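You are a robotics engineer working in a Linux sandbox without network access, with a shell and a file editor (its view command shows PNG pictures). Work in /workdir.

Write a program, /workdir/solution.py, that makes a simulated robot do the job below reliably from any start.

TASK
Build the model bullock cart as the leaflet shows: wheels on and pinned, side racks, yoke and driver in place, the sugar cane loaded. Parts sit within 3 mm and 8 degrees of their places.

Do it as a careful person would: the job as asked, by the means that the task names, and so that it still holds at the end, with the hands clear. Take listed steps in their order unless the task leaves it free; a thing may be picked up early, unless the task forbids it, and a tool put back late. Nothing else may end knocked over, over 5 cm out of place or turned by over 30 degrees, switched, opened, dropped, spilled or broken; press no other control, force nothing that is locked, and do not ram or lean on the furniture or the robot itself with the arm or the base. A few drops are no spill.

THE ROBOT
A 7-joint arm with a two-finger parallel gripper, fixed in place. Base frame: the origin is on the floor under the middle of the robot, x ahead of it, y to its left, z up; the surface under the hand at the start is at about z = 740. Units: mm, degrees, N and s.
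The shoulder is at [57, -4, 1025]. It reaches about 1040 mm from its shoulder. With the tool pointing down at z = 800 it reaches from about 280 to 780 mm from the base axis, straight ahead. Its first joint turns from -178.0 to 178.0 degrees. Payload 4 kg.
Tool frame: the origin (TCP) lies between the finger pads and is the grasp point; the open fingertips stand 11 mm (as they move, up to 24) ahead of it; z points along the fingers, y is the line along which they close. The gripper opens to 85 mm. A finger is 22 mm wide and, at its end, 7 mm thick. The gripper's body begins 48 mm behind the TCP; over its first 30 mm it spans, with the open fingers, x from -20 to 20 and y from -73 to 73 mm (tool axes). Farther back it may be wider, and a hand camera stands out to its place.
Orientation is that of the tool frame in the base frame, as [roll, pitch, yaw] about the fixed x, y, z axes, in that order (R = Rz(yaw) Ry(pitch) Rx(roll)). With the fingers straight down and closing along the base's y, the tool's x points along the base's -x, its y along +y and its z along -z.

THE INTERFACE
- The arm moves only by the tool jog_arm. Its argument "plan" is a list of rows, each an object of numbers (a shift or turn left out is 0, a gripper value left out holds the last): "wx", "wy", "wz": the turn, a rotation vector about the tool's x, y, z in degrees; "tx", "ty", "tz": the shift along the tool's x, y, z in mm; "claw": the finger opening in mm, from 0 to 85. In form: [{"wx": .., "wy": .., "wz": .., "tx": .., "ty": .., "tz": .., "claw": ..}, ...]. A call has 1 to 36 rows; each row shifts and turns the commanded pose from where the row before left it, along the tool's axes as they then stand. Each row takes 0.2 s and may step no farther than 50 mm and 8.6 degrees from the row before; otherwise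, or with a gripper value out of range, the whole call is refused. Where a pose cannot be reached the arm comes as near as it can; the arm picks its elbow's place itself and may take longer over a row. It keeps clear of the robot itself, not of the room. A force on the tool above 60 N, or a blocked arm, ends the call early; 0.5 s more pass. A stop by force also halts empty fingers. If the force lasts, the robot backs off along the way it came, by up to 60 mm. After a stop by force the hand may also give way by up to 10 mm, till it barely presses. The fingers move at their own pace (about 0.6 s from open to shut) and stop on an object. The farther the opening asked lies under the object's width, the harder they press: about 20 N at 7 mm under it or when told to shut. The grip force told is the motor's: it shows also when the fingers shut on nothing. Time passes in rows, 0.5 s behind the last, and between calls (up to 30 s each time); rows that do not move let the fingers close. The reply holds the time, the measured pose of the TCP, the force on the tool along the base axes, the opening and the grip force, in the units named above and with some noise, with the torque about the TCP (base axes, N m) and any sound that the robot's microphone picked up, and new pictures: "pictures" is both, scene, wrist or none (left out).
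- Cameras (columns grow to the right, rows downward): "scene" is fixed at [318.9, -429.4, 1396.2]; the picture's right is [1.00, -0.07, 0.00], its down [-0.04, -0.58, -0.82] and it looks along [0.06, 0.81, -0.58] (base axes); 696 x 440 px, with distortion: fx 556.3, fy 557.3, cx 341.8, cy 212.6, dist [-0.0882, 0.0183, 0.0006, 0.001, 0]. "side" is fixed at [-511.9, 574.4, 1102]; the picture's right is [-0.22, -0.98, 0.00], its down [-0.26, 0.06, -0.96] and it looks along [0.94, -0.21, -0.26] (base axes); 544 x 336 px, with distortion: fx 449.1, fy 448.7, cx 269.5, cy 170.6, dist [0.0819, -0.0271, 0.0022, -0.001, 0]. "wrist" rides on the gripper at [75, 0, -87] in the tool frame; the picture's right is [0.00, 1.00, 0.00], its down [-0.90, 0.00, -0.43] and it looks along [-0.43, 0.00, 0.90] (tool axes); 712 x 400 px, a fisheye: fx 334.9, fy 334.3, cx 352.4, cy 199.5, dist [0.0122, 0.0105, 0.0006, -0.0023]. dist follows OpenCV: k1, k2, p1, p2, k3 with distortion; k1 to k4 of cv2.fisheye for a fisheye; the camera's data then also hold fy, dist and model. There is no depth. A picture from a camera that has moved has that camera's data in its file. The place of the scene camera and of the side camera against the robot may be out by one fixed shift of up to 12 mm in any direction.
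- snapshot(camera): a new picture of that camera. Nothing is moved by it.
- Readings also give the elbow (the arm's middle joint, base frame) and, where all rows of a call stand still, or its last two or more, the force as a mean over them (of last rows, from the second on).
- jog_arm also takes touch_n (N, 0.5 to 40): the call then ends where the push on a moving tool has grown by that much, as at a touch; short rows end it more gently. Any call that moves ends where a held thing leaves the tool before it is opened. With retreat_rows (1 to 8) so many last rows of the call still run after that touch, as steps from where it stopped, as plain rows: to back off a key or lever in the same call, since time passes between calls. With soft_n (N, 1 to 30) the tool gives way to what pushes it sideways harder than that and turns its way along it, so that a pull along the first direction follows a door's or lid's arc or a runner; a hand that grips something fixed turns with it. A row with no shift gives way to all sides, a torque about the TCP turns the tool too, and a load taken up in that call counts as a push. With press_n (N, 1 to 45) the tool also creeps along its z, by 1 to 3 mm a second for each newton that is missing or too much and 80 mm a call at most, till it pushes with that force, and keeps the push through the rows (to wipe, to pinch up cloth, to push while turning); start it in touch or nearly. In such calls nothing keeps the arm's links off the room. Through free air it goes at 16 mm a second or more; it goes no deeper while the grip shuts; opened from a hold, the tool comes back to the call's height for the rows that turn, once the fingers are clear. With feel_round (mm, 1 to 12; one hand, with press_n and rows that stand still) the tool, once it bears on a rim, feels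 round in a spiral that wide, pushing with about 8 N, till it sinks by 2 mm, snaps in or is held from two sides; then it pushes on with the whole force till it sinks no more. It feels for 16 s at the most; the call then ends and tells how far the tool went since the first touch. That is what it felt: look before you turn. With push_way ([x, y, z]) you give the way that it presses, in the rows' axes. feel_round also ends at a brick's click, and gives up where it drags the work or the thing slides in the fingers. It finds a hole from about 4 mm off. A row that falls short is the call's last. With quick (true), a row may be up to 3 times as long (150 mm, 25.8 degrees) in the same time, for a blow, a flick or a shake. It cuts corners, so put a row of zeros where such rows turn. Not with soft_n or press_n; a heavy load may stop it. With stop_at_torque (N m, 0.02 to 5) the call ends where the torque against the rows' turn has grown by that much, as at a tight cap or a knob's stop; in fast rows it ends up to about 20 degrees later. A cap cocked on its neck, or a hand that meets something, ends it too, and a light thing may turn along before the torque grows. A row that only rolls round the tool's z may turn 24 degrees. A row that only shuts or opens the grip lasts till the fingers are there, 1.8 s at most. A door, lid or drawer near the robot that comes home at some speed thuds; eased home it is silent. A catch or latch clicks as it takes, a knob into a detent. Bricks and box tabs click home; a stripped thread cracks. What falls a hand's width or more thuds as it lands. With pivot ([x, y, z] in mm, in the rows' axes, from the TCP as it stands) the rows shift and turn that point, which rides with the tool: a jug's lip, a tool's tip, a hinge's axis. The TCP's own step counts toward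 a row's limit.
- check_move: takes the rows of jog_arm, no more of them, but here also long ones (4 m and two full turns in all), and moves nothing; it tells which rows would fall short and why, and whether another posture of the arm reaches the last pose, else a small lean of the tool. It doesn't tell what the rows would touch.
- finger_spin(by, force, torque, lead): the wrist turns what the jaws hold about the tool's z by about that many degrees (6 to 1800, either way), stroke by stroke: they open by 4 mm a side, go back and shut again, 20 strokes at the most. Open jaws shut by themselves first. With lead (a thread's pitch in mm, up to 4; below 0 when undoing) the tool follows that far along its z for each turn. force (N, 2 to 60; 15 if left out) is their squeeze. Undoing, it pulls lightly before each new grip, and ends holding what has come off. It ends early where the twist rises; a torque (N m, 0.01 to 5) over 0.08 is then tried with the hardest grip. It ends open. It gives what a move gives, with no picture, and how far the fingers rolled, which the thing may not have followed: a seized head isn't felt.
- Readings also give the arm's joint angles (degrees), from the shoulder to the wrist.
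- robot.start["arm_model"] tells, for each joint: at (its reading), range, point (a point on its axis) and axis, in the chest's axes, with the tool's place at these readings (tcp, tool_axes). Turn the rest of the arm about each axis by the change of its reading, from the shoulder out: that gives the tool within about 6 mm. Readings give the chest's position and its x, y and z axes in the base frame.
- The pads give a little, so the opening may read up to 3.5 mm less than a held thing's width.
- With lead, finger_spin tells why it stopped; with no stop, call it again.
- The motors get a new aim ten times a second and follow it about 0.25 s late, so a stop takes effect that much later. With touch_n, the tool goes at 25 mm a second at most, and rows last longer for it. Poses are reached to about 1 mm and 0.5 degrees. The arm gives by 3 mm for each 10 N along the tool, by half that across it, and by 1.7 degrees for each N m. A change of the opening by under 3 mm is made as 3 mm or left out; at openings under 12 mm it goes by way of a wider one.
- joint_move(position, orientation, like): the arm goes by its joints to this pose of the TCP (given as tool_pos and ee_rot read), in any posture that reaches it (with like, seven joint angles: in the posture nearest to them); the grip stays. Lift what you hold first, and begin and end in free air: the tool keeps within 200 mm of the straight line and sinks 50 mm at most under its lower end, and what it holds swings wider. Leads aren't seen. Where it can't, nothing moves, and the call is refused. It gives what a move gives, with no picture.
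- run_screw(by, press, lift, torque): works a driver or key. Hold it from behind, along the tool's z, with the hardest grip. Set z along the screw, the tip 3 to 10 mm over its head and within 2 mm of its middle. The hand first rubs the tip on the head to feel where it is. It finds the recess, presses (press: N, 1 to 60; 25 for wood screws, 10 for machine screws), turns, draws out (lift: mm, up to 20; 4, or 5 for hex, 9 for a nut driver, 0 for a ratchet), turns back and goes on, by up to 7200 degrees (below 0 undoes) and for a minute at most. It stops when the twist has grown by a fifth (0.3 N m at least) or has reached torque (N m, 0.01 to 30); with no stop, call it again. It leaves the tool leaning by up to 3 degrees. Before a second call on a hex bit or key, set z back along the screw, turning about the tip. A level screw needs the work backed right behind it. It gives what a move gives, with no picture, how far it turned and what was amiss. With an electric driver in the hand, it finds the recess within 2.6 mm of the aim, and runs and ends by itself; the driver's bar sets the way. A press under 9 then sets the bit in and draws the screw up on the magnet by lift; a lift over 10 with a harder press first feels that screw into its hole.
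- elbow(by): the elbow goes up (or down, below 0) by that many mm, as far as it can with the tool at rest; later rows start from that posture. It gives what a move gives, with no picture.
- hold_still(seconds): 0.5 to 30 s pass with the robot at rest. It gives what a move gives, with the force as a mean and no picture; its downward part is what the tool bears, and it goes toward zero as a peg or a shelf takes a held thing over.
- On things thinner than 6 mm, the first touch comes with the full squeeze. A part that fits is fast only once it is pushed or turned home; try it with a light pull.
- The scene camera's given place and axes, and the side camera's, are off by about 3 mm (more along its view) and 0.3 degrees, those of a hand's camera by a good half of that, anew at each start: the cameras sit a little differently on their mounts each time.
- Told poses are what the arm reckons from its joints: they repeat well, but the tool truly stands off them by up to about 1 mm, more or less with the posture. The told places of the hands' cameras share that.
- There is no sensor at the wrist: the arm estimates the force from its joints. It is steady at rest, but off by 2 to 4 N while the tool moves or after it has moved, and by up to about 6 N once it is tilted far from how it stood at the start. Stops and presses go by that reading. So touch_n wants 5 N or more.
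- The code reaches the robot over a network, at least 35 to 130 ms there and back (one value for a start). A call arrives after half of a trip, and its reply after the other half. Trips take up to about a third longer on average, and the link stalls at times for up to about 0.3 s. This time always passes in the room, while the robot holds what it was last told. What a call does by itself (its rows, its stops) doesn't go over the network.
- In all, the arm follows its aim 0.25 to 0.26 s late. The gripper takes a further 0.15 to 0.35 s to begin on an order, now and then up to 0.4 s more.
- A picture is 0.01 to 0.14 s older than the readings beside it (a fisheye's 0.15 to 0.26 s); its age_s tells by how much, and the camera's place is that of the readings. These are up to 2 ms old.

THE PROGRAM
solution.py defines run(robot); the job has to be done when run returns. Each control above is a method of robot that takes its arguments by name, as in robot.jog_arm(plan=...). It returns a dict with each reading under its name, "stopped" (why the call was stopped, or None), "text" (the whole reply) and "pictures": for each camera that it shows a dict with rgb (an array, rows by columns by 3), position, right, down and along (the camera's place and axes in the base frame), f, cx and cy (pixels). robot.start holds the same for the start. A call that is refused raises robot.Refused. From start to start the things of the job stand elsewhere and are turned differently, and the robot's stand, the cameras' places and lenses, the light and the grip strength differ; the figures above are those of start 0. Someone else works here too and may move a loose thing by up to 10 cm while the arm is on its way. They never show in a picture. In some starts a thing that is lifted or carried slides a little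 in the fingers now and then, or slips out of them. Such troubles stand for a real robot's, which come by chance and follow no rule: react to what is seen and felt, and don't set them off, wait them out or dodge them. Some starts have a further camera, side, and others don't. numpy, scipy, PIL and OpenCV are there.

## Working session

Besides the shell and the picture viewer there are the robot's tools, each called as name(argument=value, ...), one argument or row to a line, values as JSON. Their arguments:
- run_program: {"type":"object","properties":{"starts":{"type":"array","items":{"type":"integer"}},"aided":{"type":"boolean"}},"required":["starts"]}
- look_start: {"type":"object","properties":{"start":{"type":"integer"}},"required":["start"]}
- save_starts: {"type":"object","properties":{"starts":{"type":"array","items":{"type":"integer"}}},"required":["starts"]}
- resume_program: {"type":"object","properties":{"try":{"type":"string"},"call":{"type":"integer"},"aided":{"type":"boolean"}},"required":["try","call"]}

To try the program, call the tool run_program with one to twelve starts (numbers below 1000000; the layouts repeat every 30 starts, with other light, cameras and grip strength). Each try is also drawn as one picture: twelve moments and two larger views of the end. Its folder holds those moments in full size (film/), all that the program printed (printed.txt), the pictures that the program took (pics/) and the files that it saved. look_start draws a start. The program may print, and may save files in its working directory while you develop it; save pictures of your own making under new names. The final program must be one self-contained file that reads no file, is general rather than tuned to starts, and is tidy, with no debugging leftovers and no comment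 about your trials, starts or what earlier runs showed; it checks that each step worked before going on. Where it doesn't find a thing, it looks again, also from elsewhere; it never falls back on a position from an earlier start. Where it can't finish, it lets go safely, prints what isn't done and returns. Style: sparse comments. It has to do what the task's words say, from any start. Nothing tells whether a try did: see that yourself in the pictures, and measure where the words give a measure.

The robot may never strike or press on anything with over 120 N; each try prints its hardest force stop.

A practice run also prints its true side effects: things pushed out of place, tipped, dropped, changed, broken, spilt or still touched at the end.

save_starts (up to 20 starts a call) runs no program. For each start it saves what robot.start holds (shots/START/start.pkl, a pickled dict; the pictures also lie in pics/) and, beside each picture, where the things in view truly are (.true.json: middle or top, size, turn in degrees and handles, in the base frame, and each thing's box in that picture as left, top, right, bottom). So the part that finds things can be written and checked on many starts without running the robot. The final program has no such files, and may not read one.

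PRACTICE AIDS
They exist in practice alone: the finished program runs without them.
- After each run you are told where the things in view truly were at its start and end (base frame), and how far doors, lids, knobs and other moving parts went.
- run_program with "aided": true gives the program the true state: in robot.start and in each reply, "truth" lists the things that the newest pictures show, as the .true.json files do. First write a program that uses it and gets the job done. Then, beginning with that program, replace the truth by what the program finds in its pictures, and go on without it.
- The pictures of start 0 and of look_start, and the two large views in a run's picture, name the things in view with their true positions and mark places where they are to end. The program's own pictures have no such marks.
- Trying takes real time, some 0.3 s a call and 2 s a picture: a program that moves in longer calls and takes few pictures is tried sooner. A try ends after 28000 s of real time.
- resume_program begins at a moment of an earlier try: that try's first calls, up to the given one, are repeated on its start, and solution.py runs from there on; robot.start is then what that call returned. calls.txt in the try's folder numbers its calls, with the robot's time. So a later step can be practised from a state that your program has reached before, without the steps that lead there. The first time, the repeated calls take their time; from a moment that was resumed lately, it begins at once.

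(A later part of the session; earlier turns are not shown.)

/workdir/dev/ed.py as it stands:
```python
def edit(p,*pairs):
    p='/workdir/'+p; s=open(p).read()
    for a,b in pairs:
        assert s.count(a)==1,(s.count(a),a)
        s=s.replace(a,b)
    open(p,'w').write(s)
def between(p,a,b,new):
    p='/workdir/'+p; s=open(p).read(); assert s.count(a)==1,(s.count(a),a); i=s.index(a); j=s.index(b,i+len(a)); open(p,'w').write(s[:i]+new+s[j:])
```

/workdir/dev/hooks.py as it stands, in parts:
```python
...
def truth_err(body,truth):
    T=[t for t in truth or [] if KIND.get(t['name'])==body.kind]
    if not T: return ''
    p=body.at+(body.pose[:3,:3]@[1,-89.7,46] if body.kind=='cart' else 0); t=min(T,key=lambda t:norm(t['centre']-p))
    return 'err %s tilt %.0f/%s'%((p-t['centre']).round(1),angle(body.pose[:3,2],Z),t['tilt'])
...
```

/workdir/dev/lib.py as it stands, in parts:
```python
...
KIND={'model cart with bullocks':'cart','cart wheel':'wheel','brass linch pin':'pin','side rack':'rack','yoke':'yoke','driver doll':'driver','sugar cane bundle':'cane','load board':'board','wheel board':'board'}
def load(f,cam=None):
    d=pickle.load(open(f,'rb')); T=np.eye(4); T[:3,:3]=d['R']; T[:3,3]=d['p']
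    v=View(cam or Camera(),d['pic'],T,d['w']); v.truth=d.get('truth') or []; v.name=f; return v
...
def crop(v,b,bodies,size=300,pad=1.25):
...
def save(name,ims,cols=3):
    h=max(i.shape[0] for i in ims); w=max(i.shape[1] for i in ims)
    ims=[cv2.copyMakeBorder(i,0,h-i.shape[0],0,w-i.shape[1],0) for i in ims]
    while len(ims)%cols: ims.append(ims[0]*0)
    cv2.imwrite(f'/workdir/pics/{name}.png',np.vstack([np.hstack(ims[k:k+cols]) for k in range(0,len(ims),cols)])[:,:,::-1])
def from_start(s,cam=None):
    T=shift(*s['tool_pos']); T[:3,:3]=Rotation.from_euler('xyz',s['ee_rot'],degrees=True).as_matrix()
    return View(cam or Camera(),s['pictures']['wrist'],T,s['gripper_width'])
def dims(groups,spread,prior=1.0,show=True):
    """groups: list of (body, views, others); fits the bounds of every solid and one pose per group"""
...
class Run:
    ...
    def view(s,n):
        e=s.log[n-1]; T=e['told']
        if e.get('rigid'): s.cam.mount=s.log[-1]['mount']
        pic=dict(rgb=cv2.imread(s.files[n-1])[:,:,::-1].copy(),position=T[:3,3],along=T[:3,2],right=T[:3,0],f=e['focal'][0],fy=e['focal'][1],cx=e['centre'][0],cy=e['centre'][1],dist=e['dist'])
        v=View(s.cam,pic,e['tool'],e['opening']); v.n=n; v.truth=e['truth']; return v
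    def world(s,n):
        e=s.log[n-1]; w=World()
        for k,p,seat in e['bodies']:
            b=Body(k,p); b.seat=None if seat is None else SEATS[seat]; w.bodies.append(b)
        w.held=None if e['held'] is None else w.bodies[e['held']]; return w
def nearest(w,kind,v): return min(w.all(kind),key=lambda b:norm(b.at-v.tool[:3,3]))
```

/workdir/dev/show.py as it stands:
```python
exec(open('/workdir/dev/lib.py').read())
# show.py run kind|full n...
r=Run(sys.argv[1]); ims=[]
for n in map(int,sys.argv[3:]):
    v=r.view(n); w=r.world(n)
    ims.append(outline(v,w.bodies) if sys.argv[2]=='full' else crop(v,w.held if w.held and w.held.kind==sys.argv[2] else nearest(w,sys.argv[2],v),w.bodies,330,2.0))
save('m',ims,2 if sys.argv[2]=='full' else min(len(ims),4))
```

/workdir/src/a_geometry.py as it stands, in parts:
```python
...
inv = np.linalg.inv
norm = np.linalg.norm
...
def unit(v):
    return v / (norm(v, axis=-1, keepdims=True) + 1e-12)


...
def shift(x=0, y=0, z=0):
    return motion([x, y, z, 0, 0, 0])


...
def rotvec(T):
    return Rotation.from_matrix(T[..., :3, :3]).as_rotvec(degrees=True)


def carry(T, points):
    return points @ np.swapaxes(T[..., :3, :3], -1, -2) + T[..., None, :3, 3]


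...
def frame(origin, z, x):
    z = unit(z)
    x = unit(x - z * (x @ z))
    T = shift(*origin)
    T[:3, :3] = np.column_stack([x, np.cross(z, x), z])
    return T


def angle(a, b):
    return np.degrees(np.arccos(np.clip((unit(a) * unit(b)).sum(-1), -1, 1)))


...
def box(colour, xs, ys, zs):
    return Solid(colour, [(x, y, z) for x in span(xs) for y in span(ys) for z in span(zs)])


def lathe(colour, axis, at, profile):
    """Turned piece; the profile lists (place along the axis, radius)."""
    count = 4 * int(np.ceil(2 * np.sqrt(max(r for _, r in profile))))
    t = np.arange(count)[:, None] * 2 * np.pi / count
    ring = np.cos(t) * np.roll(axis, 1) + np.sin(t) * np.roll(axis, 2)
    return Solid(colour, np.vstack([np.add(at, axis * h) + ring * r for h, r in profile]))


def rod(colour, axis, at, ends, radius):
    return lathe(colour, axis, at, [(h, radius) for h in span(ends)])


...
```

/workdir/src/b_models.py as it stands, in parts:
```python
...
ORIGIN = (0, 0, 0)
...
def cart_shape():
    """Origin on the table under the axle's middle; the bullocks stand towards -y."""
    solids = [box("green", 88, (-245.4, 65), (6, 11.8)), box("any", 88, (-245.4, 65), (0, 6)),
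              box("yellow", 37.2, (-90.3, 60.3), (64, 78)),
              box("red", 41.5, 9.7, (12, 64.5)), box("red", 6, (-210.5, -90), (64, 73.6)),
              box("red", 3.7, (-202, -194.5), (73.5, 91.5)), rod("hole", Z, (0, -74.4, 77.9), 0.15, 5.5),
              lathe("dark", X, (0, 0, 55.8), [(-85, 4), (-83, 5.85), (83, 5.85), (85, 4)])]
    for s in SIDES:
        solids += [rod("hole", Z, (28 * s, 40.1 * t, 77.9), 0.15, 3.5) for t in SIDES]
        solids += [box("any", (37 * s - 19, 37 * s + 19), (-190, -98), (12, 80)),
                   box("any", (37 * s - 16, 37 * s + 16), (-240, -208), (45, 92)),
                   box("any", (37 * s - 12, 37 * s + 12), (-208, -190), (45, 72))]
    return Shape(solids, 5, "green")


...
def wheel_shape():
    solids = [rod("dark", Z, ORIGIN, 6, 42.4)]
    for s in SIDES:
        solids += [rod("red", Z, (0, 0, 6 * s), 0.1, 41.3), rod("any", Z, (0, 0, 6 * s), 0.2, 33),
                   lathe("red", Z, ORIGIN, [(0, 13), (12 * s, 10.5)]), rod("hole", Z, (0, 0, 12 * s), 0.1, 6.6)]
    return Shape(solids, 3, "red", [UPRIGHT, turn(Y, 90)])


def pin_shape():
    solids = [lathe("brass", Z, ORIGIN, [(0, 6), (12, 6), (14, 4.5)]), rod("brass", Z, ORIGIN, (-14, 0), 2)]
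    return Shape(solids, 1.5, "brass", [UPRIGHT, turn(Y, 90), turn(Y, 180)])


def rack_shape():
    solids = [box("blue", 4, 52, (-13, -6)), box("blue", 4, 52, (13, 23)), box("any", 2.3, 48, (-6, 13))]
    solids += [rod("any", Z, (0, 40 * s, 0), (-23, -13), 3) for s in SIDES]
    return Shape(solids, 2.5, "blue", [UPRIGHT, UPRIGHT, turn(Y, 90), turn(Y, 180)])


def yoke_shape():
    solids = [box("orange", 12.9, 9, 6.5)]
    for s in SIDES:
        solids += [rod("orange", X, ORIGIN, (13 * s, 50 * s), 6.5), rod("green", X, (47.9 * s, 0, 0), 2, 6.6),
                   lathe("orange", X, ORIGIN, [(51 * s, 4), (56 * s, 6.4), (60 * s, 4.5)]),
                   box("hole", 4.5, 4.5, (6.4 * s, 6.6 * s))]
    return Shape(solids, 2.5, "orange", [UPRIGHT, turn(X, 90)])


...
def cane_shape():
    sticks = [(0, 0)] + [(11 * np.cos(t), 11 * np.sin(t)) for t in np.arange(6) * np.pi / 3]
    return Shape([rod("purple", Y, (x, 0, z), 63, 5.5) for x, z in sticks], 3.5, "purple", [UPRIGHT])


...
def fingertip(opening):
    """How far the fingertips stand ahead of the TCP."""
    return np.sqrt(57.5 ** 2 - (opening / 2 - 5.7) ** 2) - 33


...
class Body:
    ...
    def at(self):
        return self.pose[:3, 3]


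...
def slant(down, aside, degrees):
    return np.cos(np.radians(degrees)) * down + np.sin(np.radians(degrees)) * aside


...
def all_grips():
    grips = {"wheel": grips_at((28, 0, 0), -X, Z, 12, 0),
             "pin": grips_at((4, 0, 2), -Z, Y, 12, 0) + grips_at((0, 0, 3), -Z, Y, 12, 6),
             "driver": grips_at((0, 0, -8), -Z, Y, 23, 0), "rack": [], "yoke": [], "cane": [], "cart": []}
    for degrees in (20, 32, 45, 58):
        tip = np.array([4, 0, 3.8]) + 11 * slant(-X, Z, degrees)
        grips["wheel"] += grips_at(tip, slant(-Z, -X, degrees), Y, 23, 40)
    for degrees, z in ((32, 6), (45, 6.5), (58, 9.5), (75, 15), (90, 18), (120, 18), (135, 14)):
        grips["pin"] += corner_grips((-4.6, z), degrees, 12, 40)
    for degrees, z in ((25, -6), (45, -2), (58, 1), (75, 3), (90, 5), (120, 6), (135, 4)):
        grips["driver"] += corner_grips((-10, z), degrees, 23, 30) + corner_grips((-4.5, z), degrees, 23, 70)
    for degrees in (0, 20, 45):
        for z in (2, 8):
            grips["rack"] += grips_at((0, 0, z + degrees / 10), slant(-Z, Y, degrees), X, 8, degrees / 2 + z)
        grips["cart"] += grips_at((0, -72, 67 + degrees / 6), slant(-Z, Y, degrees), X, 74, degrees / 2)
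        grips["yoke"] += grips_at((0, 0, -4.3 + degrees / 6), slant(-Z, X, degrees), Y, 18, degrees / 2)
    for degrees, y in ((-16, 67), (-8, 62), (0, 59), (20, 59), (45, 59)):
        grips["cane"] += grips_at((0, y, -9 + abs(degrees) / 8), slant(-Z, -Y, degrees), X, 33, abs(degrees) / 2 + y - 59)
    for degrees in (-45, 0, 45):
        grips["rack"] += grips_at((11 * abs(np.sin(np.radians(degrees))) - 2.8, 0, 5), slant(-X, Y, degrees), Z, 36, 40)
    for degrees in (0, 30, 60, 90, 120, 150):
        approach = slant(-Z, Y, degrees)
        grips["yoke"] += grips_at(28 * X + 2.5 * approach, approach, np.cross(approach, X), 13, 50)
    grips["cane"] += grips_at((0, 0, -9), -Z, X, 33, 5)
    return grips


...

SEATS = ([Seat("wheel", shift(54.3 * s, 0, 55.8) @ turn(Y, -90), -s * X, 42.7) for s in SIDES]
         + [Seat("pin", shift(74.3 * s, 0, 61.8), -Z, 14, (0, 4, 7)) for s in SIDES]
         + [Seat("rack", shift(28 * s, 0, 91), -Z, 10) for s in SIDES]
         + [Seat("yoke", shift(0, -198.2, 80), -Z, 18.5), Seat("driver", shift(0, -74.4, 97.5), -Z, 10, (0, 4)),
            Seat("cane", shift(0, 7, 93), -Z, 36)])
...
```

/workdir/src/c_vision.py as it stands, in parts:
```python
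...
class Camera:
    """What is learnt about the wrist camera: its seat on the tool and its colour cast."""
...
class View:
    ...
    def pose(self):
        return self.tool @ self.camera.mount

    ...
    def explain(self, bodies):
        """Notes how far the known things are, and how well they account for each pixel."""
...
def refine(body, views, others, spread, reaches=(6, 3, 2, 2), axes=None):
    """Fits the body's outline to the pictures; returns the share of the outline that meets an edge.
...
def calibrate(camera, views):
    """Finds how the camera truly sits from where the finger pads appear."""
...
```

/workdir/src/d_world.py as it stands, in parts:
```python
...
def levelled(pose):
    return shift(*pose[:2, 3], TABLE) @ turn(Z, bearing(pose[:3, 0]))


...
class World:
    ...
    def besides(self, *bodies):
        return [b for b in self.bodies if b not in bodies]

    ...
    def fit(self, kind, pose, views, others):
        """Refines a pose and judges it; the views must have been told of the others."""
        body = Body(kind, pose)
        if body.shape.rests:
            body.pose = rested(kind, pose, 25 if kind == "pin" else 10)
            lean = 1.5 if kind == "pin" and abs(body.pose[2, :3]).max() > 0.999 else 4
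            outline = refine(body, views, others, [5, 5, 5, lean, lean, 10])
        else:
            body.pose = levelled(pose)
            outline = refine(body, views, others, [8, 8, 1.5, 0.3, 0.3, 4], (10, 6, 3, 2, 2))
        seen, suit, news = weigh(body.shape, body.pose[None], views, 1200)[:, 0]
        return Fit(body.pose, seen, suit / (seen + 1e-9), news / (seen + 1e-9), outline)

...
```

View /workdir/runs/010_start21/film.png

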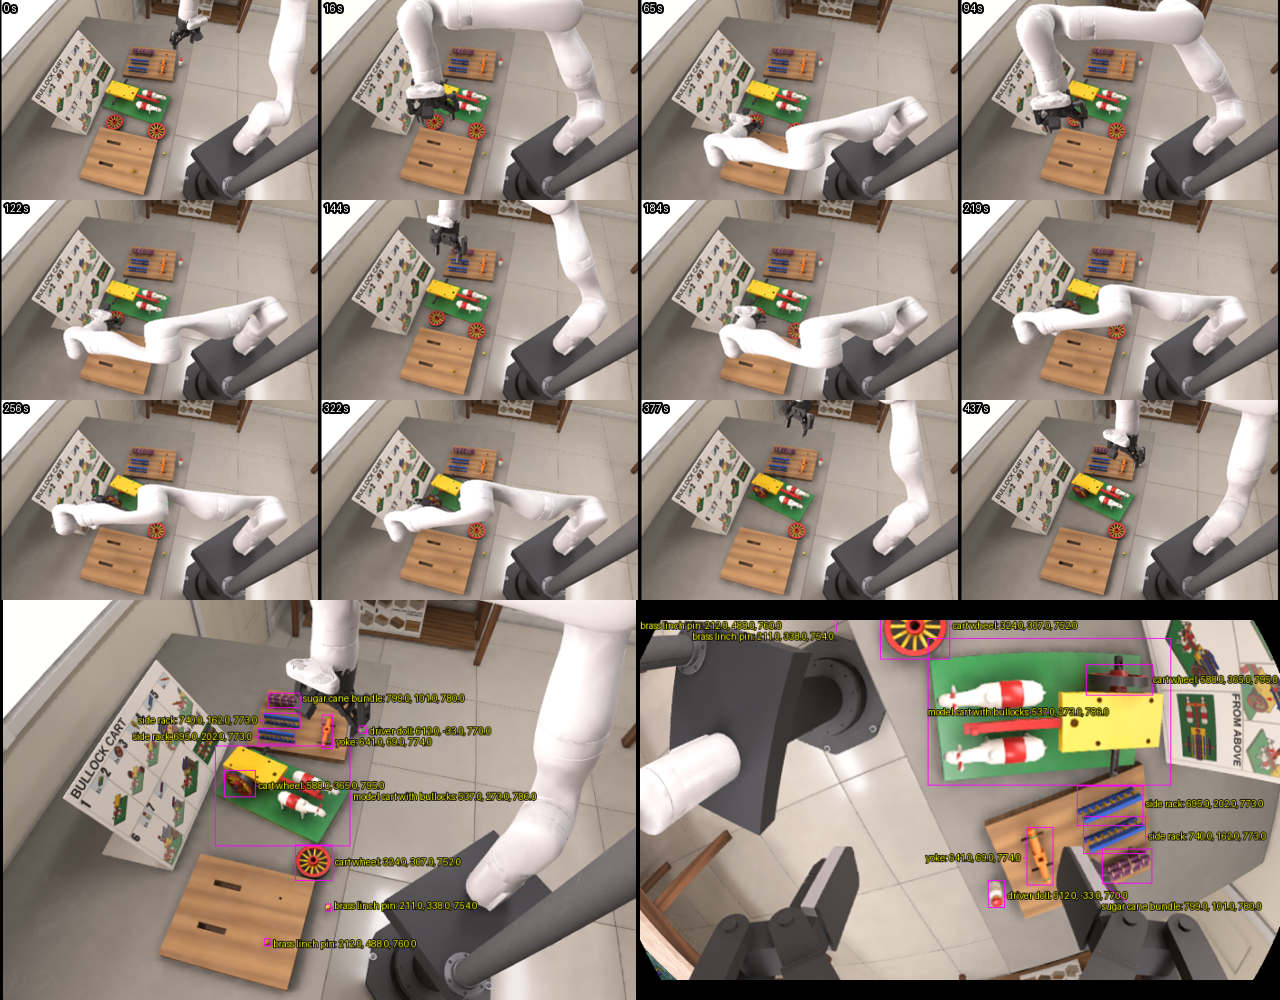

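```bash
cd /workdir; grep -E "^(found|locate|preclose)" runs/010_start3/printed.txt | awk '{print $1,$2,$3}' > /tmp/a; grep -E "^(found|locate|preclose)" runs/010_start3/printed.txt | sed 's/.*err//' > /tmp/b; paste /tmp/a /tmp/b | head -64 | cut -c1-70 | pr -2 -t -w 140; python - <<'E'
exec(open('/workdir/dev/lib.py').read())
np.set_printoptions(precision=2)
for n in ('009_start3','010_start3','010_start21','009_start27'):
    r=Run(n); m=r.cam.mount; print(n,m[:3,3],rotvec(m@inv(frame([75,0,-87],np.array([-.4327,0,.9015]),Y))))
r=Run('010_start21')
save('m',[crop(r.view(n),nearest(r.world(n),'wheel',r.view(n)),r.world(n).bodies,330,1.6) for n in (7,8,14,15,21,22,23,26)],4)
E
```

```text
found cart 1,2,3,4,5	 [ 1.8	1.6 -1.1] tilt 0/0		      locate cart 33,34	       [ 2.3 -0.2 -0.9] tilt 1/0
found board 1,2,3,4,5	 [ 437.8 -410.8	 -11. ] tilt 0/0	      locate pin 35,36	       [-0.3  1.1 -1.3] tilt 1/4
found board 1,2,3,4,5	 [ -0.7	  1.5 -11.2] tilt 0/0		      locate cart 35,36	       [ 1.8  0.5 -1.5] tilt 1/0
found leaflet 1,2,3,4,5 found leaflet 1,2,3,4,5 [701.7 486.7 738.9] 1 locate pin 37,38	       [1.1 0.9 0.1] tilt 0/0
found cane 1,2,3,4,5	 [ 5.5	4.3 -3.5] tilt 13/0		      preclose pin 37,38,39    [1.1 0.8 0. ] tilt 0/0
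found rack 1,2,3,4,5	 [ 1.5	1.  -0.3] tilt 1/0		      locate cart 42   [-0.1  0.5 -1.2] tilt 1/0
found rack 1,2,3,4,5	 [ 1.7	0.9 -1. ] tilt 0/0		      locate cart 42,43	       [-0.1  0.6 -0.7] tilt 1/0
found wheel 1,2,3,4,5	 [-0.5	0.9 -2.8] tilt 90/11		      locate cart 47   [ 0.9  0.9 -1.1] tilt 1/0
found wheel 1,2,3,4,5	 [-0.	1.5 -1.5] tilt 90/1		      locate cart 47,48	       [ 0.8  0.9 -0.9] tilt 1/0
found yoke 1,2,3,4,5	 [0.7 1.6 1.3] tilt 1/0			      locate board 52  [ -0.1	1.1 -10.7] tilt 0/0
found driver 1,2,3,4,5	 [ 1.	0.9 -1.9] tilt 1/0		      locate board 52,53       [ -0.1	1.  -11.1] tilt 0/0
found pin 1,2,3,4,5	 [-0.2	1.2 -0.7] tilt 0/0		      locate pin 54,55	       [-0.1  0.6 -1.3] tilt 0/0
found pin 1,2,3,4,5	 [-0.9	0.2 -1.4] tilt 0/0		      preclose pin 54,55,56    [-0.3  0.5 -1.2] tilt 0/0
locate wheel 6,7	 [-0.1	0.9 -1.3] tilt 90/11		      locate cart 59   [ 0.8  0.1 -0.9] tilt 1/0
preclose wheel 6,7,8	 [-0.2	0.9 -1. ] tilt 90/11		      locate cart 59,60	       [ 0.9 -0.1 -0.4] tilt 1/0
locate cart 11	 [ 1.4	1.  -0.9] tilt 0/0			      locate pin 61,62	       [ 0.9  0.4 -0.3] tilt 1/7
locate cart 11,12	 [ 1.4	1.  -0.7] tilt 0/0		      locate cart 61,62	       [ 0.8  0.2 -1.1] tilt 1/0
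locate cart 13	 [ 1.2	0.9 -0.7] tilt 0/0			      locate pin 66,67	       [ 30.3 -14.3 -44.4] tilt 152/7
locate cart 14	 [ 1.4	0.6 -0.8] tilt 0/0			      locate cart 66,67	       [ 1.3  0.1 -1.2] tilt 0/0
locate wheel 15,16	 [-0.2	1.  -1.3] tilt 90/9		      locate pin 68,69,70      [ 2.1  3.5 -6.8] tilt 0/7
locate cart 15,16	 [ 1.3	0.9 -1.3] tilt 0/0		      locate pin 71,72	       [ 2.1  3.5 -6.8] tilt 0/7
locate wheel 17,18	 [ 0.4	0.9 -1.5] tilt 90/1		      found pin 73,74,75       [-0.   2.  -4.3] tilt 0/7
preclose wheel 17,18,19	 [ 0.5	0.9 -1.2] tilt 90/1		      locate pin 76,77	       [ 0.4  2.  -0.8] tilt 0/7
locate cart 22	 [ 1.2	0.8 -1.7] tilt 0/0			      locate cart 76,77	       [ 1.2  0.2 -1.4] tilt 0/0
locate cart 22,23	 [ 1.1	0.8 -1.1] tilt 0/0		      locate rack 78,79	       [ 1.5  0.1 -1.9] tilt 1/0
locate cart 24	 [ 1.	0.7 -1.3] tilt 0/0			      preclose rack 78,79,80   [ 1.1  0.2 -0.7] tilt 1/0
locate cart 25	 [ 0.9	0.5 -0.9] tilt 0/0			      locate cart 83   [ 1.9  0.4 -0.8] tilt 0/0
locate wheel 26,27	 [ 0.	1.  -0.8] tilt 90/13		      locate cart 83,84	       [ 1.7  0.3 -0.9] tilt 0/0
locate cart 26,27	 [ 1.	0.8 -1.5] tilt 0/0		      locate rack 85,86	       [-2.1  2.7  1.1] tilt 10/0
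locate pin 28,29	 [-0.3	0.5 -0.6] tilt 0/0		      locate cart 85,86	       [ 1.5  0.5 -1.5] tilt 0/0
preclose pin 28,29,30	 [-0.3	0.4 -0.4] tilt 0/0		      locate rack 90,91	       [ 0.7  0.5 -0.8] tilt 2/0
locate cart 33	 [ 2.3 -0.3 -1. ] tilt 1/0			      locate cart 90,91	       [ 1.4  0.1 -0.8] tilt 0/0
009_start3 [ 76.54   0.86 -85.84] [ 0.06  0.25 -0.22]
010_start3 [ 76.55   0.82 -85.82] [ 0.05  0.24 -0.23]
010_start21 [ 76.02  -0.6  -85.51] [-0.09  0.2  -0.05]
009_start27 [ 72.45  -0.18 -86.12] [-0.23 -0.02 -0.  ]
```

View /workdir/pics/m.png

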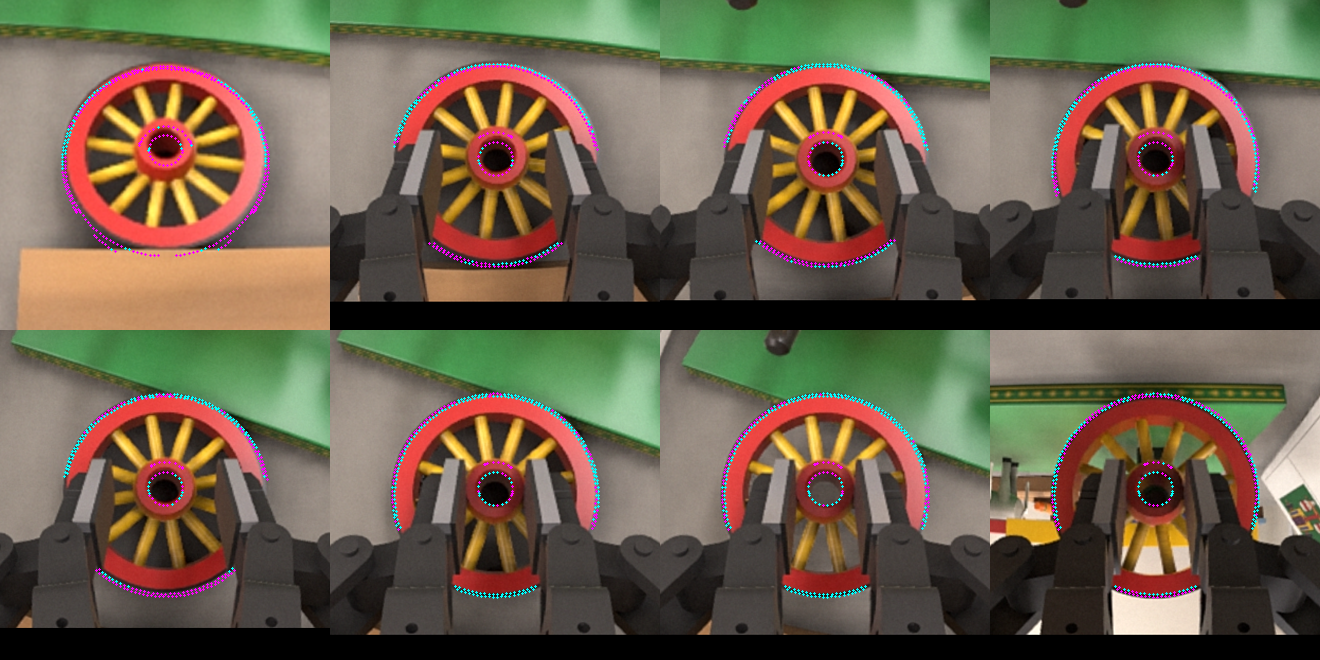

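```bash
cd /workdir; ls shots | wc -l; cat > dev/t24.py <<'E'
exec(open('/workdir/dev/lib.py').read())
np.set_printoptions(precision=2)
N=frame([75,0,-87],np.array([-.4327,0,.9015]),Y); R=[]
for f in sorted(glob.glob('/workdir/shots/*/start.pkl')):
    s=pickle.load(open(f,'rb')); c=Camera(); v=from_start(s,c); m0=c.mount; calibrate(c,[v]); m=c.mount
    R.append(np.r_[m0[:3,3],m[:3,3],rotvec(m@inv(m0)),v.opening])
R=np.array(R); print(len(R)); print(R.mean(0)); print(np.median(R,0)); print(R.std(0))
E
python dev/t24.py
```

```text
30
30
[ 75.35  -0.04 -87.23  75.07   0.11 -87.14  -0.05   0.02  -0.05  85.16]
[ 75.52  -0.2  -87.22  75.41   0.22 -86.91  -0.06   0.01  -0.07  85.1 ]
[0.66 0.69 0.15 1.53 0.77 1.89 0.09 0.07 0.09 0.08]
```

save_starts(
  starts=[100,101,102,103,104,105,106,107,108,109,110,111,112,113,114,115,116,117,118,119],
)

```text
shots/100: start.pkl, pics/000_scene.true.json, pics/000_wrist.true.json, pics/000_side.true.json
shots/101: start.pkl, pics/000_scene.true.json, pics/000_wrist.true.json, pics/000_side.true.json
shots/102: start.pkl, pics/000_scene.true.json, pics/000_wrist.true.json, pics/000_side.true.json
shots/103: start.pkl, pics/000_scene.true.json, pics/000_wrist.true.json, pics/000_side.true.json
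shots/104: start.pkl, pics/000_scene.true.json, pics/000_wrist.true.json, pics/000_side.true.json
shots/105: start.pkl, pics/000_scene.true.json, pics/000_wrist.true.json, pics/000_side.true.json
shots/106: start.pkl, pics/000_scene.true.json, pics/000_wrist.true.json, pics/000_side.true.json
shots/107: start.pkl, pics/000_scene.true.json, pics/000_wrist.true.json, pics/000_side.true.json
shots/108: start.pkl, pics/000_scene.true.json, pics/000_wrist.true.json, pics/000_side.true.json
shots/109: start.pkl, pics/000_scene.true.json, pics/000_wrist.true.json, pics/000_side.true.json
shots/110: start.pkl, pics/000_scene.true.json, pics/000_wrist.true.json, pics/000_side.true.json
shots/111: start.pkl, pics/000_scene.true.json, pics/000_wrist.true.json, pics/000_side.true.json
shots/112: start.pkl, pics/000_scene.true.json, pics/000_wrist.true.json, pics/000_side.true.json
shots/113: start.pkl, pics/000_scene.true.json, pics/000_wrist.true.json, pics/000_side.true.json
shots/114: start.pkl, pics/000_scene.true.json, pics/000_wrist.true.json, pics/000_side.true.json
shots/115: start.pkl, pics/000_scene.true.json, pics/000_wrist.true.json, pics/000_side.true.json
shots/116: start.pkl, pics/000_scene.true.json, pics/000_wrist.true.json, pics/000_side.true.json
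shots/117: start.pkl, pics/000_scene.true.json, pics/000_wrist.true.json, pics/000_side.true.json
shots/118: start.pkl, pics/000_scene.true.json, pics/000_wrist.true.json, pics/000_side.true.json
shots/119: start.pkl, pics/000_scene.true.json, pics/000_wrist.true.json, pics/000_side.true.json
```

```bash
cd /workdir; python dev/t24.py; cat > dev/t25.py <<'E'
exec(open('/workdir/dev/lib.py').read())
np.set_printoptions(precision=2)
# wheel dimensions from multi-view groups with the rigid camera
G=[]
for run,sets in (('010_start21',[(6,7),(12,13,14),(19,20,21),(65,66),(48,49),(53,54)]),('010_start3',[(6,7,8),(17,18,19),(15,16),(26,27)]),('009_start27',[(6,7,8),(18,19,20),(16,17),(25,26)])):
    r=Run(run)
    for ns in sets:
        V=[r.view(n) for n in ns]; w=r.world(ns[-1]+1); w0=r.world(ns[-1]); b=nearest(w0,'wheel',V[-1]); others=w0.besides(b)
        for v in V: v.explain(others)
        f=w0.fit('wheel',b.pose,V,others); b.pose=f.pose
        print(run,ns,truth_err(b,V[-1].truth),'%.2f'%f.outline)
        G.append((b,V,others))
x=dims(G,[3,3,3,2,2,.1]); print(x[:,:3])
r=Run('010_start21'); v=r.view(14); b=nearest(r.world(14),'wheel',v); r2=Run('010_start3'); v2=r2.view(15); b2=G[8][0]
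save('m',[crop(v,G[1][0],[],640,1.1),crop(v2,b2,[],640,1.1)],2)
E
python dev/t25.py
```

```text
50
[ 75.34  -0.12 -87.23  74.93   0.02 -86.8   -0.06   0.03  -0.05  85.18]
[ 75.55  -0.23 -87.2   74.91   0.14 -86.76  -0.06   0.03  -0.07  85.2 ]
[0.71 0.67 0.15 1.5  0.93 1.78 0.09 0.06 0.09 0.09]
010_start21 (6, 7) err [ 0.7  0.9 -1.6] tilt 0/90 0.83
010_start21 (12, 13, 14) err [-0.4  1.  -2.2] tilt 1/90 0.83
010_start21 (19, 20, 21) err [-0.3  0.7 -2.9] tilt 0/90 0.83
010_start21 (65, 66) err [-1.   0.9  0.4] tilt 90/145 0.83
010_start21 (48, 49) err [ 0.3  0.  -0.6] tilt 89/145 0.74
010_start21 (53, 54) err [-0.6  1.1 -0.5] tilt 90/145 0.83
010_start3 (6, 7, 8) err [-0.2  0.9 -1. ] tilt 90/11 0.88
010_start3 (17, 18, 19) err [ 0.5  0.9 -1.2] tilt 90/1 0.94
010_start3 (15, 16) err [-0.2  1.  -1.3] tilt 90/9 0.89
010_start3 (26, 27) err [-0.   0.9 -0.7] tilt 90/13 0.86
009_start27 (6, 7, 8) err [-1.2 -0.1 -1.5] tilt 90/1 0.96
009_start27 (18, 19, 20) err [-1.  -0.6 -1.5] tilt 90/1 0.97
009_start27 (16, 17) err [-0.4  0.6 -0.3] tilt 90/4 0.95
009_start27 (25, 26) err [-0.8  0.  -0. ] tilt 90/1 0.94
median miss 0.418 -> 0.299
dark     -41.79(+0.6)   42.05(-0.3)  -41.82(+0.6)   41.97(-0.4)   -5.96(+0.0)    6.06(+0.1)
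red       -41.3(  ? )   41.18(-0.1)  -40.95(+0.4)   41.10(-0.2)   -6.06(+0.0)   -5.97(-0.1)
red      -12.46(+0.5)   13.07(+0.1)  -13.72(-0.7)   13.76(+0.8)  -11.89(+0.1)     0.0(  ? )
hole       -6.6(  ? )     6.6(  ? )    -6.6(  ? )     6.6(  ? )  -12.41(-0.3)  -11.45(+0.5)
red      -40.70(+0.6)   40.94(-0.4)  -40.51(+0.8)   40.58(-0.7)    6.11(+0.2)    6.55(+0.4)
red      -14.38(-1.4)   13.98(+1.0)  -13.73(-0.7)   13.65(+0.7)     0.0(  ? )   12.15(+0.2)
hole      -6.57(+0.0)    6.45(-0.1)   -6.51(+0.1)    6.29(-0.3)   11.66(-0.2)   12.08(-0.0)
[[-0.32  0.39  0.58]
 [-0.22  0.28  0.58]
 [-0.3   0.38  0.95]
 [-1.16 -0.79  0.13]
 [ 0.47 -0.58  1.32]
 [ 0.47 -0.21 -0.01]
 [ 0.41  0.24 -0.12]
 [ 0.53 -0.11 -0.14]
 [ 0.72  0.23 -0.19]
 [ 0.54  0.62 -0.01]
 [ 0.51 -0.3  -0.18]
 [ 0.77  0.16 -0.15]
 [ 0.29  0.15 -0.14]
 [-0.28  0.17 -0.04]]
```

View /workdir/pics/m.png

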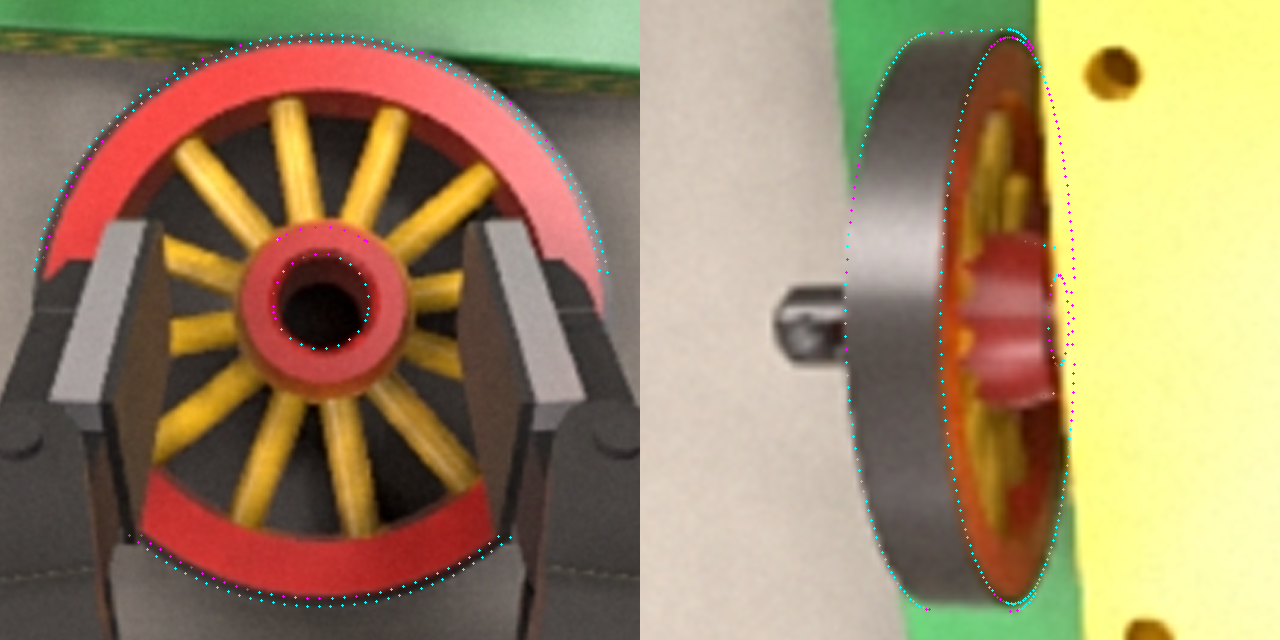

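```bash
cd /workdir; cat > dev/t26.py <<'E'
exec(open('/workdir/dev/lib.py').read())
r=Run('010_start21')
for n in (8,14,15,21,22,23):
    e=r.log[n-1]; T=e['tool']; t=min([t for t in e['truth'] if t['name']=='cart wheel'],key=lambda t:norm(t['centre']-T[:3,3]))
    c=carry(T,np.array([[-11,0,fingertip(e['opening'])],[11,0,fingertip(e['opening'])]])); c=c[c[:,2].argmin()]
    f=unit(T[:3,2]*(1,1,0)); d=c-t['centre']; print(n,e['opening'],'ahead %.1f up %.1f'%(d@f,d[2]),t['centre'],t['tilt'])
E
python dev/t26.py; sed -n 17,26p runs/010_start21/calls.txt; grep -n "stop" runs/010_start21/printed.txt | head -3
```

```text
8 40.2 ahead -7.8 up 5.4 [469.0, 456.0, 752.0] 90
14 39.8 ahead -6.4 up 4.8 [481.0, 444.0, 752.0] 90
15 24.2 ahead -4.9 up 5.2 [482.0, 444.0, 752.0] 90
21 39.8 ahead -6.6 up 5.2 [482.0, 439.0, 752.0] 90
22 23.0 ahead -5.7 up 5.3 [482.0, 439.0, 752.0] 90
23 23.0 ahead -5.9 up 5.7 [482.0, 438.0, 778.0] 90
17 58.3 s jog_arm
18 59.4 s jog_arm
19 60.2 s jog_arm
20 60.9 s jog_arm
21 61.7 s jog_arm
22 62.4 s jog_arm
23 64.9 s jog_arm
24 65.7 s jog_arm
25 66.4 s jog_arm
26 67.2 s jog_arm
```

```bash
cd /workdir; cat > dev/t27.py <<'E'
exec(open('/workdir/dev/lib.py').read())
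import re
np.set_printoptions(precision=2)
kind=sys.argv[1]; G=[]
for run in sys.argv[2:]:
    r=Run(run); sets=[]
    for l in open(r.dir+'/printed.txt'):
        m=re.match(r'(locate|preclose) %s ([\d,]+) '%kind,l)
        if m and ',' in m[2] and 'NONE' not in l:
            ns=tuple(map(int,m[2].split(',')))
            if ns[:2] in sets: sets.remove(ns[:2])
            if ns not in sets: sets.append(ns)
    for ns in sets[::2 if kind=='cart' else 1]:
        V=[r.view(n) for n in ns]
        if angle(V[-1].tool[:3,2],-Z)>25 and kind=='cart': continue
        w=r.world(min(ns[-1]+1,len(r.log))); w0=r.world(ns[-1]); b=nearest(w0,kind,V[-1]); others=w0.besides(b)
        if w0.held:
            V=V[-1:]
            if kind!='cart': continue
        for v in V: v.explain(others)
        T=[t for t in V[-1].truth if KIND.get(t['name'])==kind]
        if not T: continue
        t=min(T,key=lambda t:norm(t['centre']-b.at))
        if kind!='cart': b.pose[:3,3]=np.array(t['centre'])+(0,.7,-1)
        if kind=='cart': refine(b,V,others,[8,8,1.5,.3,.3,4],(10,6,3)); b.pose=levelled(b.pose)@shift(z=b.at[2]-740); o=refine(b,V,others,[3,3,1.5,.02,.02,2],(4,3,2))
        else: f=w0.fit(kind,b.pose,V,others); b.pose=f.pose; o=f.outline
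        if o>.7 and angle(b.pose[:3,2],Z)<3: G.append((b,V,others))
print(len(G))
x=dims(G,[3,3,1 if kind=='cart' else 2,.03 if kind=='cart' else .7,.03 if kind=='cart' else .7,2 ]); print(x[:,:3].mean(0),x[:,:3].std(0))
E
(python dev/t27.py cart 009_start27 010_start3 010_start21 009_start3 > /tmp/c.txt &  for k in pin rack yoke driver cane; do echo $k; python dev/t27.py $k 009_start27 010_start3; done; wait; cat /tmp/c.txt) 2>&1
```

```text
pin
13
median miss 0.352 -> 0.243
brass     -5.81(+0.2)    5.85(-0.1)   -5.82(+0.2)    5.80(-0.2)   -0.15(-0.1)   14.08(+0.1)
brass     -2.24(-0.2)    2.15(+0.2)   -2.26(-0.3)    2.26(+0.3)  -13.19(+0.8)     0.0(  ? )
[-0.03 -0.01  0.23] [0.1  0.1  0.25]
rack
10
median miss 0.245 -> 0.185
blue      -4.03(-0.0)    4.02(+0.0)  -51.71(+0.3)   51.68(-0.3)  -12.65(+0.4)   -5.47(+0.5)
blue      -3.94(+0.1)    3.91(-0.1)  -51.58(+0.4)   51.70(-0.3)   12.41(-0.6)   23.16(+0.2)
[-0.04  0.08  0.18] [0.13 0.16 0.24]
yoke
4
median miss 0.325 -> 0.256
orange   -12.78(+0.1)   12.80(-0.1)   -8.96(+0.0)    8.95(-0.0)   -6.48(+0.0)    6.48(-0.0)
orange   -50.50(-0.5)   -13.0(  ? )   -6.68(-0.2)    6.68(+0.2)   -6.48(+0.0)    6.48(-0.0)
green    -49.82(+0.1)  -46.10(-0.2)   -6.53(+0.1)    6.32(-0.3)    -6.6(  ? )    6.24(-0.4)
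orange   -60.08(-0.1)  -51.59(-0.6)   -6.61(-0.2)    6.66(+0.3)    -6.4(  ? )    6.62(+0.2)
hole       -4.5(  ? )     4.5(  ? )    -4.5(  ? )     4.5(  ? )    -6.6(  ? )    -6.4(  ? )
orange     13.0(  ? )   50.44(+0.4)   -6.67(-0.2)    6.63(+0.1)   -6.46(+0.0)    6.63(+0.1)
green     46.18(+0.3)   49.72(-0.2)   -6.36(+0.2)    6.49(-0.1)    -6.6(  ? )    6.51(-0.1)
orange    51.61(+0.6)   60.15(+0.1)   -6.60(-0.2)    6.65(+0.3)    -6.4(  ? )    6.72(+0.3)
hole      -4.54(-0.0)    4.51(+0.0)   -4.52(-0.0)    4.53(+0.0)    6.24(-0.2)    6.37(-0.2)
[-0.04 -0.   -0.12] [0.23 0.02 0.07]
driver
6
median miss 0.304 -> 0.212
white      -5.0(  ? )     5.0(  ? )    -5.0(  ? )     5.0(  ? )   -29.5(  ? )   -19.5(  ? )
white    -11.66(-0.2)   11.60(+0.1)  -11.53(-0.0)   11.56(+0.1)  -19.53(-0.0)   10.97(+0.5)
yellow   -11.79(-0.1)   11.76(+0.1)  -11.58(+0.1)   11.74(+0.0)   -2.73(+0.3)    -1.0(  ? )
skin      -8.60(+0.4)    8.68(-0.3)   -8.95(+0.1)    8.71(-0.3)    9.56(-0.3)   27.15(-0.0)
red       -9.52(-0.1)    9.53(+0.1)   -9.56(-0.2)    9.59(+0.2)   22.81(+0.3)   28.50(-0.7)
[ 0.01 -0.03  0.02] [0.04 0.03 0.14]
cane
8
median miss 0.853 -> 0.36
purple     -5.5(  ? )     5.5(  ? )   -63.0(  ? )    63.0(  ? )    -5.5(  ? )     5.5(  ? )
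purple      5.5(  ? )   16.03(-0.5)  -62.80(+0.2)   62.76(-0.2)   -5.58(-0.1)    5.78(+0.3)
purple     0.54(+0.5)   10.34(-0.7)  -62.76(+0.2)   61.55(-1.5)    4.14(+0.1)   14.80(-0.2)
purple   -10.38(+0.6)   -0.48(-0.5)  -64.61(-1.6)   64.22(+1.2)     4.0(  ? )   14.44(-0.6)
purple   -16.00(+0.5)    -5.5(  ? )  -63.00(+0.0)   62.40(-0.6)   -5.94(-0.4)    5.73(+0.2)
purple   -10.38(+0.6)    -0.0(  ? )  -62.10(+0.9)   63.46(+0.5)  -14.17(+0.9)    -4.0(  ? )
purple      0.0(  ? )   10.88(-0.1)  -61.92(+1.1)   62.81(-0.2)  -14.60(+0.4)    -4.0(  ? )
[-0.12  0.01  0.45] [0.37 0.67 0.83]
31
median miss 0.356 -> 0.218
green    -88.13(-0.1)   87.66(-0.3) -245.22(+0.2)   64.84(-0.2)    9.88(+3.9)   11.19(-0.6)
yellow   -36.97(+0.2)   37.05(-0.2)  -90.05(+0.2)   60.12(-0.2)   64.28(+0.3)   78.12(+0.1)
red      -40.96(+0.5)   40.80(-0.7)   -9.49(+0.2)    9.40(-0.3)    12.0(  ? )   64.32(-0.2)
red       -5.80(+0.2)    5.95(-0.1) -210.41(+0.1)  -90.46(-0.5)   64.53(+0.5)   73.73(+0.1)
red       -3.48(+0.2)    3.61(-0.1) -201.81(+0.2) -195.28(-0.8)    73.5(  ? )   91.29(-0.2)
hole      -5.52(-0.0)    5.71(+0.2)  -79.67(+0.2)  -68.52(+0.4)   77.97(+0.2)   77.93(-0.1)
dark     -84.40(+0.6)   84.64(-0.4)   -5.60(+0.3)    5.74(-0.1)   49.95(-0.0)   62.25(+0.6)
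hole     -31.60(-0.1)  -24.38(+0.1)  -43.53(+0.1)  -36.38(+0.2)   78.10(+0.4)   77.95(-0.1)
hole     -31.61(-0.1)  -24.52(-0.0)   36.57(-0.0)   43.61(+0.0)   78.00(+0.2)   78.09(+0.0)
hole      24.49(-0.0)   31.71(+0.2)  -43.58(+0.0)  -36.47(+0.1)   78.11(+0.4)   77.88(-0.2)
hole      24.39(-0.1)   31.65(+0.2)   36.57(-0.0)   43.68(+0.1)   78.13(+0.4)   77.98(-0.1)
[0.08 0.06 0.16] [0.72 0.19 0.48]
```

```bash
cd /workdir; python - <<'E'
exec(open('dev/ed.py').read())
edit('src/b_models.py',
 ('''box("green", 88, (-245.4, 65), (6, 11.8)), box("any", 88, (-245.4, 65), (0, 6)),''','''box("green", 87.9, (-245.2, 64.9), (9.9, 11.4)), box("any", 87.9, (-245.2, 64.9), (0, 9.9)),'''),
 ('box("yellow", 37.2, (-90.3, 60.3), (64, 78))','box("yellow", 37, (-90, 60.1), (64.2, 78))'),
 ('box("red", 41.5, 9.7, (12, 64.5)), box("red", 6, (-210.5, -90), (64, 73.6))','box("red", 41, 9.5, (12, 64.3)), box("red", 5.9, (-210.4, -90), (64.4, 73.7))'),
 ('box("red", 3.7, (-202, -194.5), (73.5, 91.5)), rod("hole", Z, (0, -74.4, 77.9), 0.15, 5.5)','box("red", 3.6, (-201.9, -195), (73.5, 91.3)), rod("hole", Z, (0, -74.1, 77.9), 0.15, 5.6)'),
 ('lathe("dark", X, (0, 0, 55.8), [(-85, 4), (-83, 5.85), (83, 5.85), (85, 4)])','lathe("dark", X, (0, 0, 56), [(-84.7, 4), (-82.7, 5.85), (82.7, 5.85), (84.7, 4)])'),
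 ('(28 * s, 40.1 * t, 77.9), 0.15, 3.5)','(28 * s, 40 * t, 77.9), 0.15, 3.6)'),
 ('ORIGIN, 6, 42.4)','ORIGIN, 6, 42)'),('0.1, 41.3)','0.1, 40.8)'),('[(0, 13), (12 * s, 10.5)]','[(0, 13.7), (12 * s, 10.5)]'),
 ('[(0, 6), (12, 6), (14, 4.5)]), rod("brass", Z, ORIGIN, (-14, 0), 2)','[(0, 5.9), (12, 5.9), (14, 4.4)]), rod("brass", Z, ORIGIN, (-13.7, 0), 2.2)'),
 ('box("blue", 4, 52, (-13, -6)), box("blue", 4, 52, (13, 23))','box("blue", 4, 51.7, (-12.8, -5.6)), box("blue", 4, 51.7, (12.5, 23.1))'),
 ('(13 * s, 50 * s), 6.5)','(13 * s, 50.4 * s), 6.6)'),('[(51 * s, 4), (56 * s, 6.4), (60 * s, 4.5)]','[(51.5 * s, 4), (56 * s, 6.6), (60 * s, 4.5)]'),
 ('(11 * np.cos(t), 11 * np.sin(t))','(10.8 * np.cos(t), 10.8 * np.sin(t))'),('(x, 0, z), 63, 5.5)','(x, 0, z), 62.8, 5.2)'),
 ('''    for degrees in (20, 32, 45, 58):
        tip = np.array([4, 0, 3.8]) + 11 * slant(-X, Z, degrees)''','''    for degrees in (20, 32, 45, 58):
        tip = 3.8 * Z + 11 * slant(-X, Z, degrees)'''),
 ('shift(54.3 * s, 0, 55.8)','shift(54.3 * s, 0, 56)'),('-s * X, 42.7)','-s * X, 42.4)'),('shift(74.3 * s, 0, 61.8)','shift(74.3 * s, 0, 62)'),
 ('shift(0, -198.2, 80)','shift(0, -198.4, 80.2)'),('shift(0, -74.4, 97.5)','shift(0, -74.1, 97.5)'))
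edit('src/d_world.py',('[8, 8, 1.5, 0.3, 0.3, 4]','[8, 8, 1, 0.07, 0.07, 4]'))
E
cat dev/t17.py; python dev/show.py 010_start3 pin 61 62 66 67 68 69 71 72; python dev/t17.py 010_start3 pin 66 67 | cut -c1-900;  python dev/t17.py 010_start3 pin 71 72 | cut -c1-900
```

```text
exec(open('/workdir/dev/lib.py').read())
r=Run(sys.argv[1]); ns=list(map(int,sys.argv[3:])); V=[r.view(n) for n in ns]; w=r.world(ns[-1]); LEVEL=2
b=nearest(w,sys.argv[2],V[-1]); t0=time.time(); f=w.locate(b,V); print('%.1fs'%(time.time()-t0))
save('m',[crop(v,b,w.bodies,330,2.0) for v in V],len(V))
pin [([690.3, 348.9, 753.9], 150, 0.09, 0.97, 0.94, 0.89, 0.88), ([687.3, 342.2, 747.6], 90, 0.11, 0.91, 0.9, 0.65, 0.81), ([686.2, 342.9, 749.7], 90, 0.11, 0.9, 0.89, 0.65, 0.79), ([691.7, 347.7, 753.1], 180, 0.1, 0.81, 0.79, 0.33, 0.26), ([674.9, 356.7, 771.1], 0, 0.06, 0.99, 0.98, 0.72, 0.76), ([658.3, 365.9, 801.5], 0, 0.05, 0.95, 0.89, 1.0, 1.16), ([688.8, 349.2, 746.3], 0, 0.08, 0.97, 0.96, 0.67, 0.92), ([689.9, 348.3, 743.8], 0, 0.08, 0.98, 0.98, 0.76, 1.01), ([688.8, 348.8, 745.8], 0, 0.08, 0.98, 0.98, 0.7, 0.96), ([689.6, 348.8, 745.0], 0, 0.08, 0.97, 0.97, 0.62, 0.87), ([674.4, 356.8, 772.0], 0, 0.06, 0.98, 0.95, 0.74, 0.74), ([658.3, 365.9, 801.5], 0, 0.05, 0.94, 0.89, 1.0, 1.16)]
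locate pin 66,67 [690.3 348.9 753.9] 0.09 0.97 0.94 0.89 err [ 32.3 -15.1 -48.1] tilt 150/7
1.3s
pin [([692.7, 346.7, 753.3], 180, 0.08, 0.73, 0.71, 0.39, 0.23), ([695.6, 350.9, 744.2], 90, 0.08, 0.89, 0.85, 0.8, 0.86), ([685.2, 342.3, 748.8], 90, 0.08, 0.89, 0.83, 0.65, 0.71), ([683.2, 343.0, 756.6], 90, 0.07, 0.92, 0.85, 0.51, 0.31), ([687.3, 349.1, 762.6], 180, 0.08, 0.69, 0.66, 0.3, -0.05), ([660.1, 367.5, 795.2], 0, 0.01, 0.87, 0.87, 0.0, 0.03), ([690.1, 347.0, 745.1], 0, 0.06, 0.96, 0.94, 0.49, 0.68), ([692.9, 346.4, 740.1], 0, 0.06, 0.99, 0.98, 0.7, 0.91), ([689.4, 346.4, 745.2], 0, 0.06, 0.96, 0.92, 0.63, 0.79), ([685.5, 349.0, 752.4], 0, 0.06, 0.96, 0.92, 0.7, 0.87), ([684.8, 350.0, 754.4], 0, 0.06, 0.97, 0.94, 0.59, 0.77), ([660.1, 367.5, 795.2], 0, 0.01, 0.87, 0.87, 0.0, 0.03)]
locate pin 71,72 [660.1 367.5 795.2] NONE err [ 2.1  3.5 -6.8] tilt 0/7
1.3s
```

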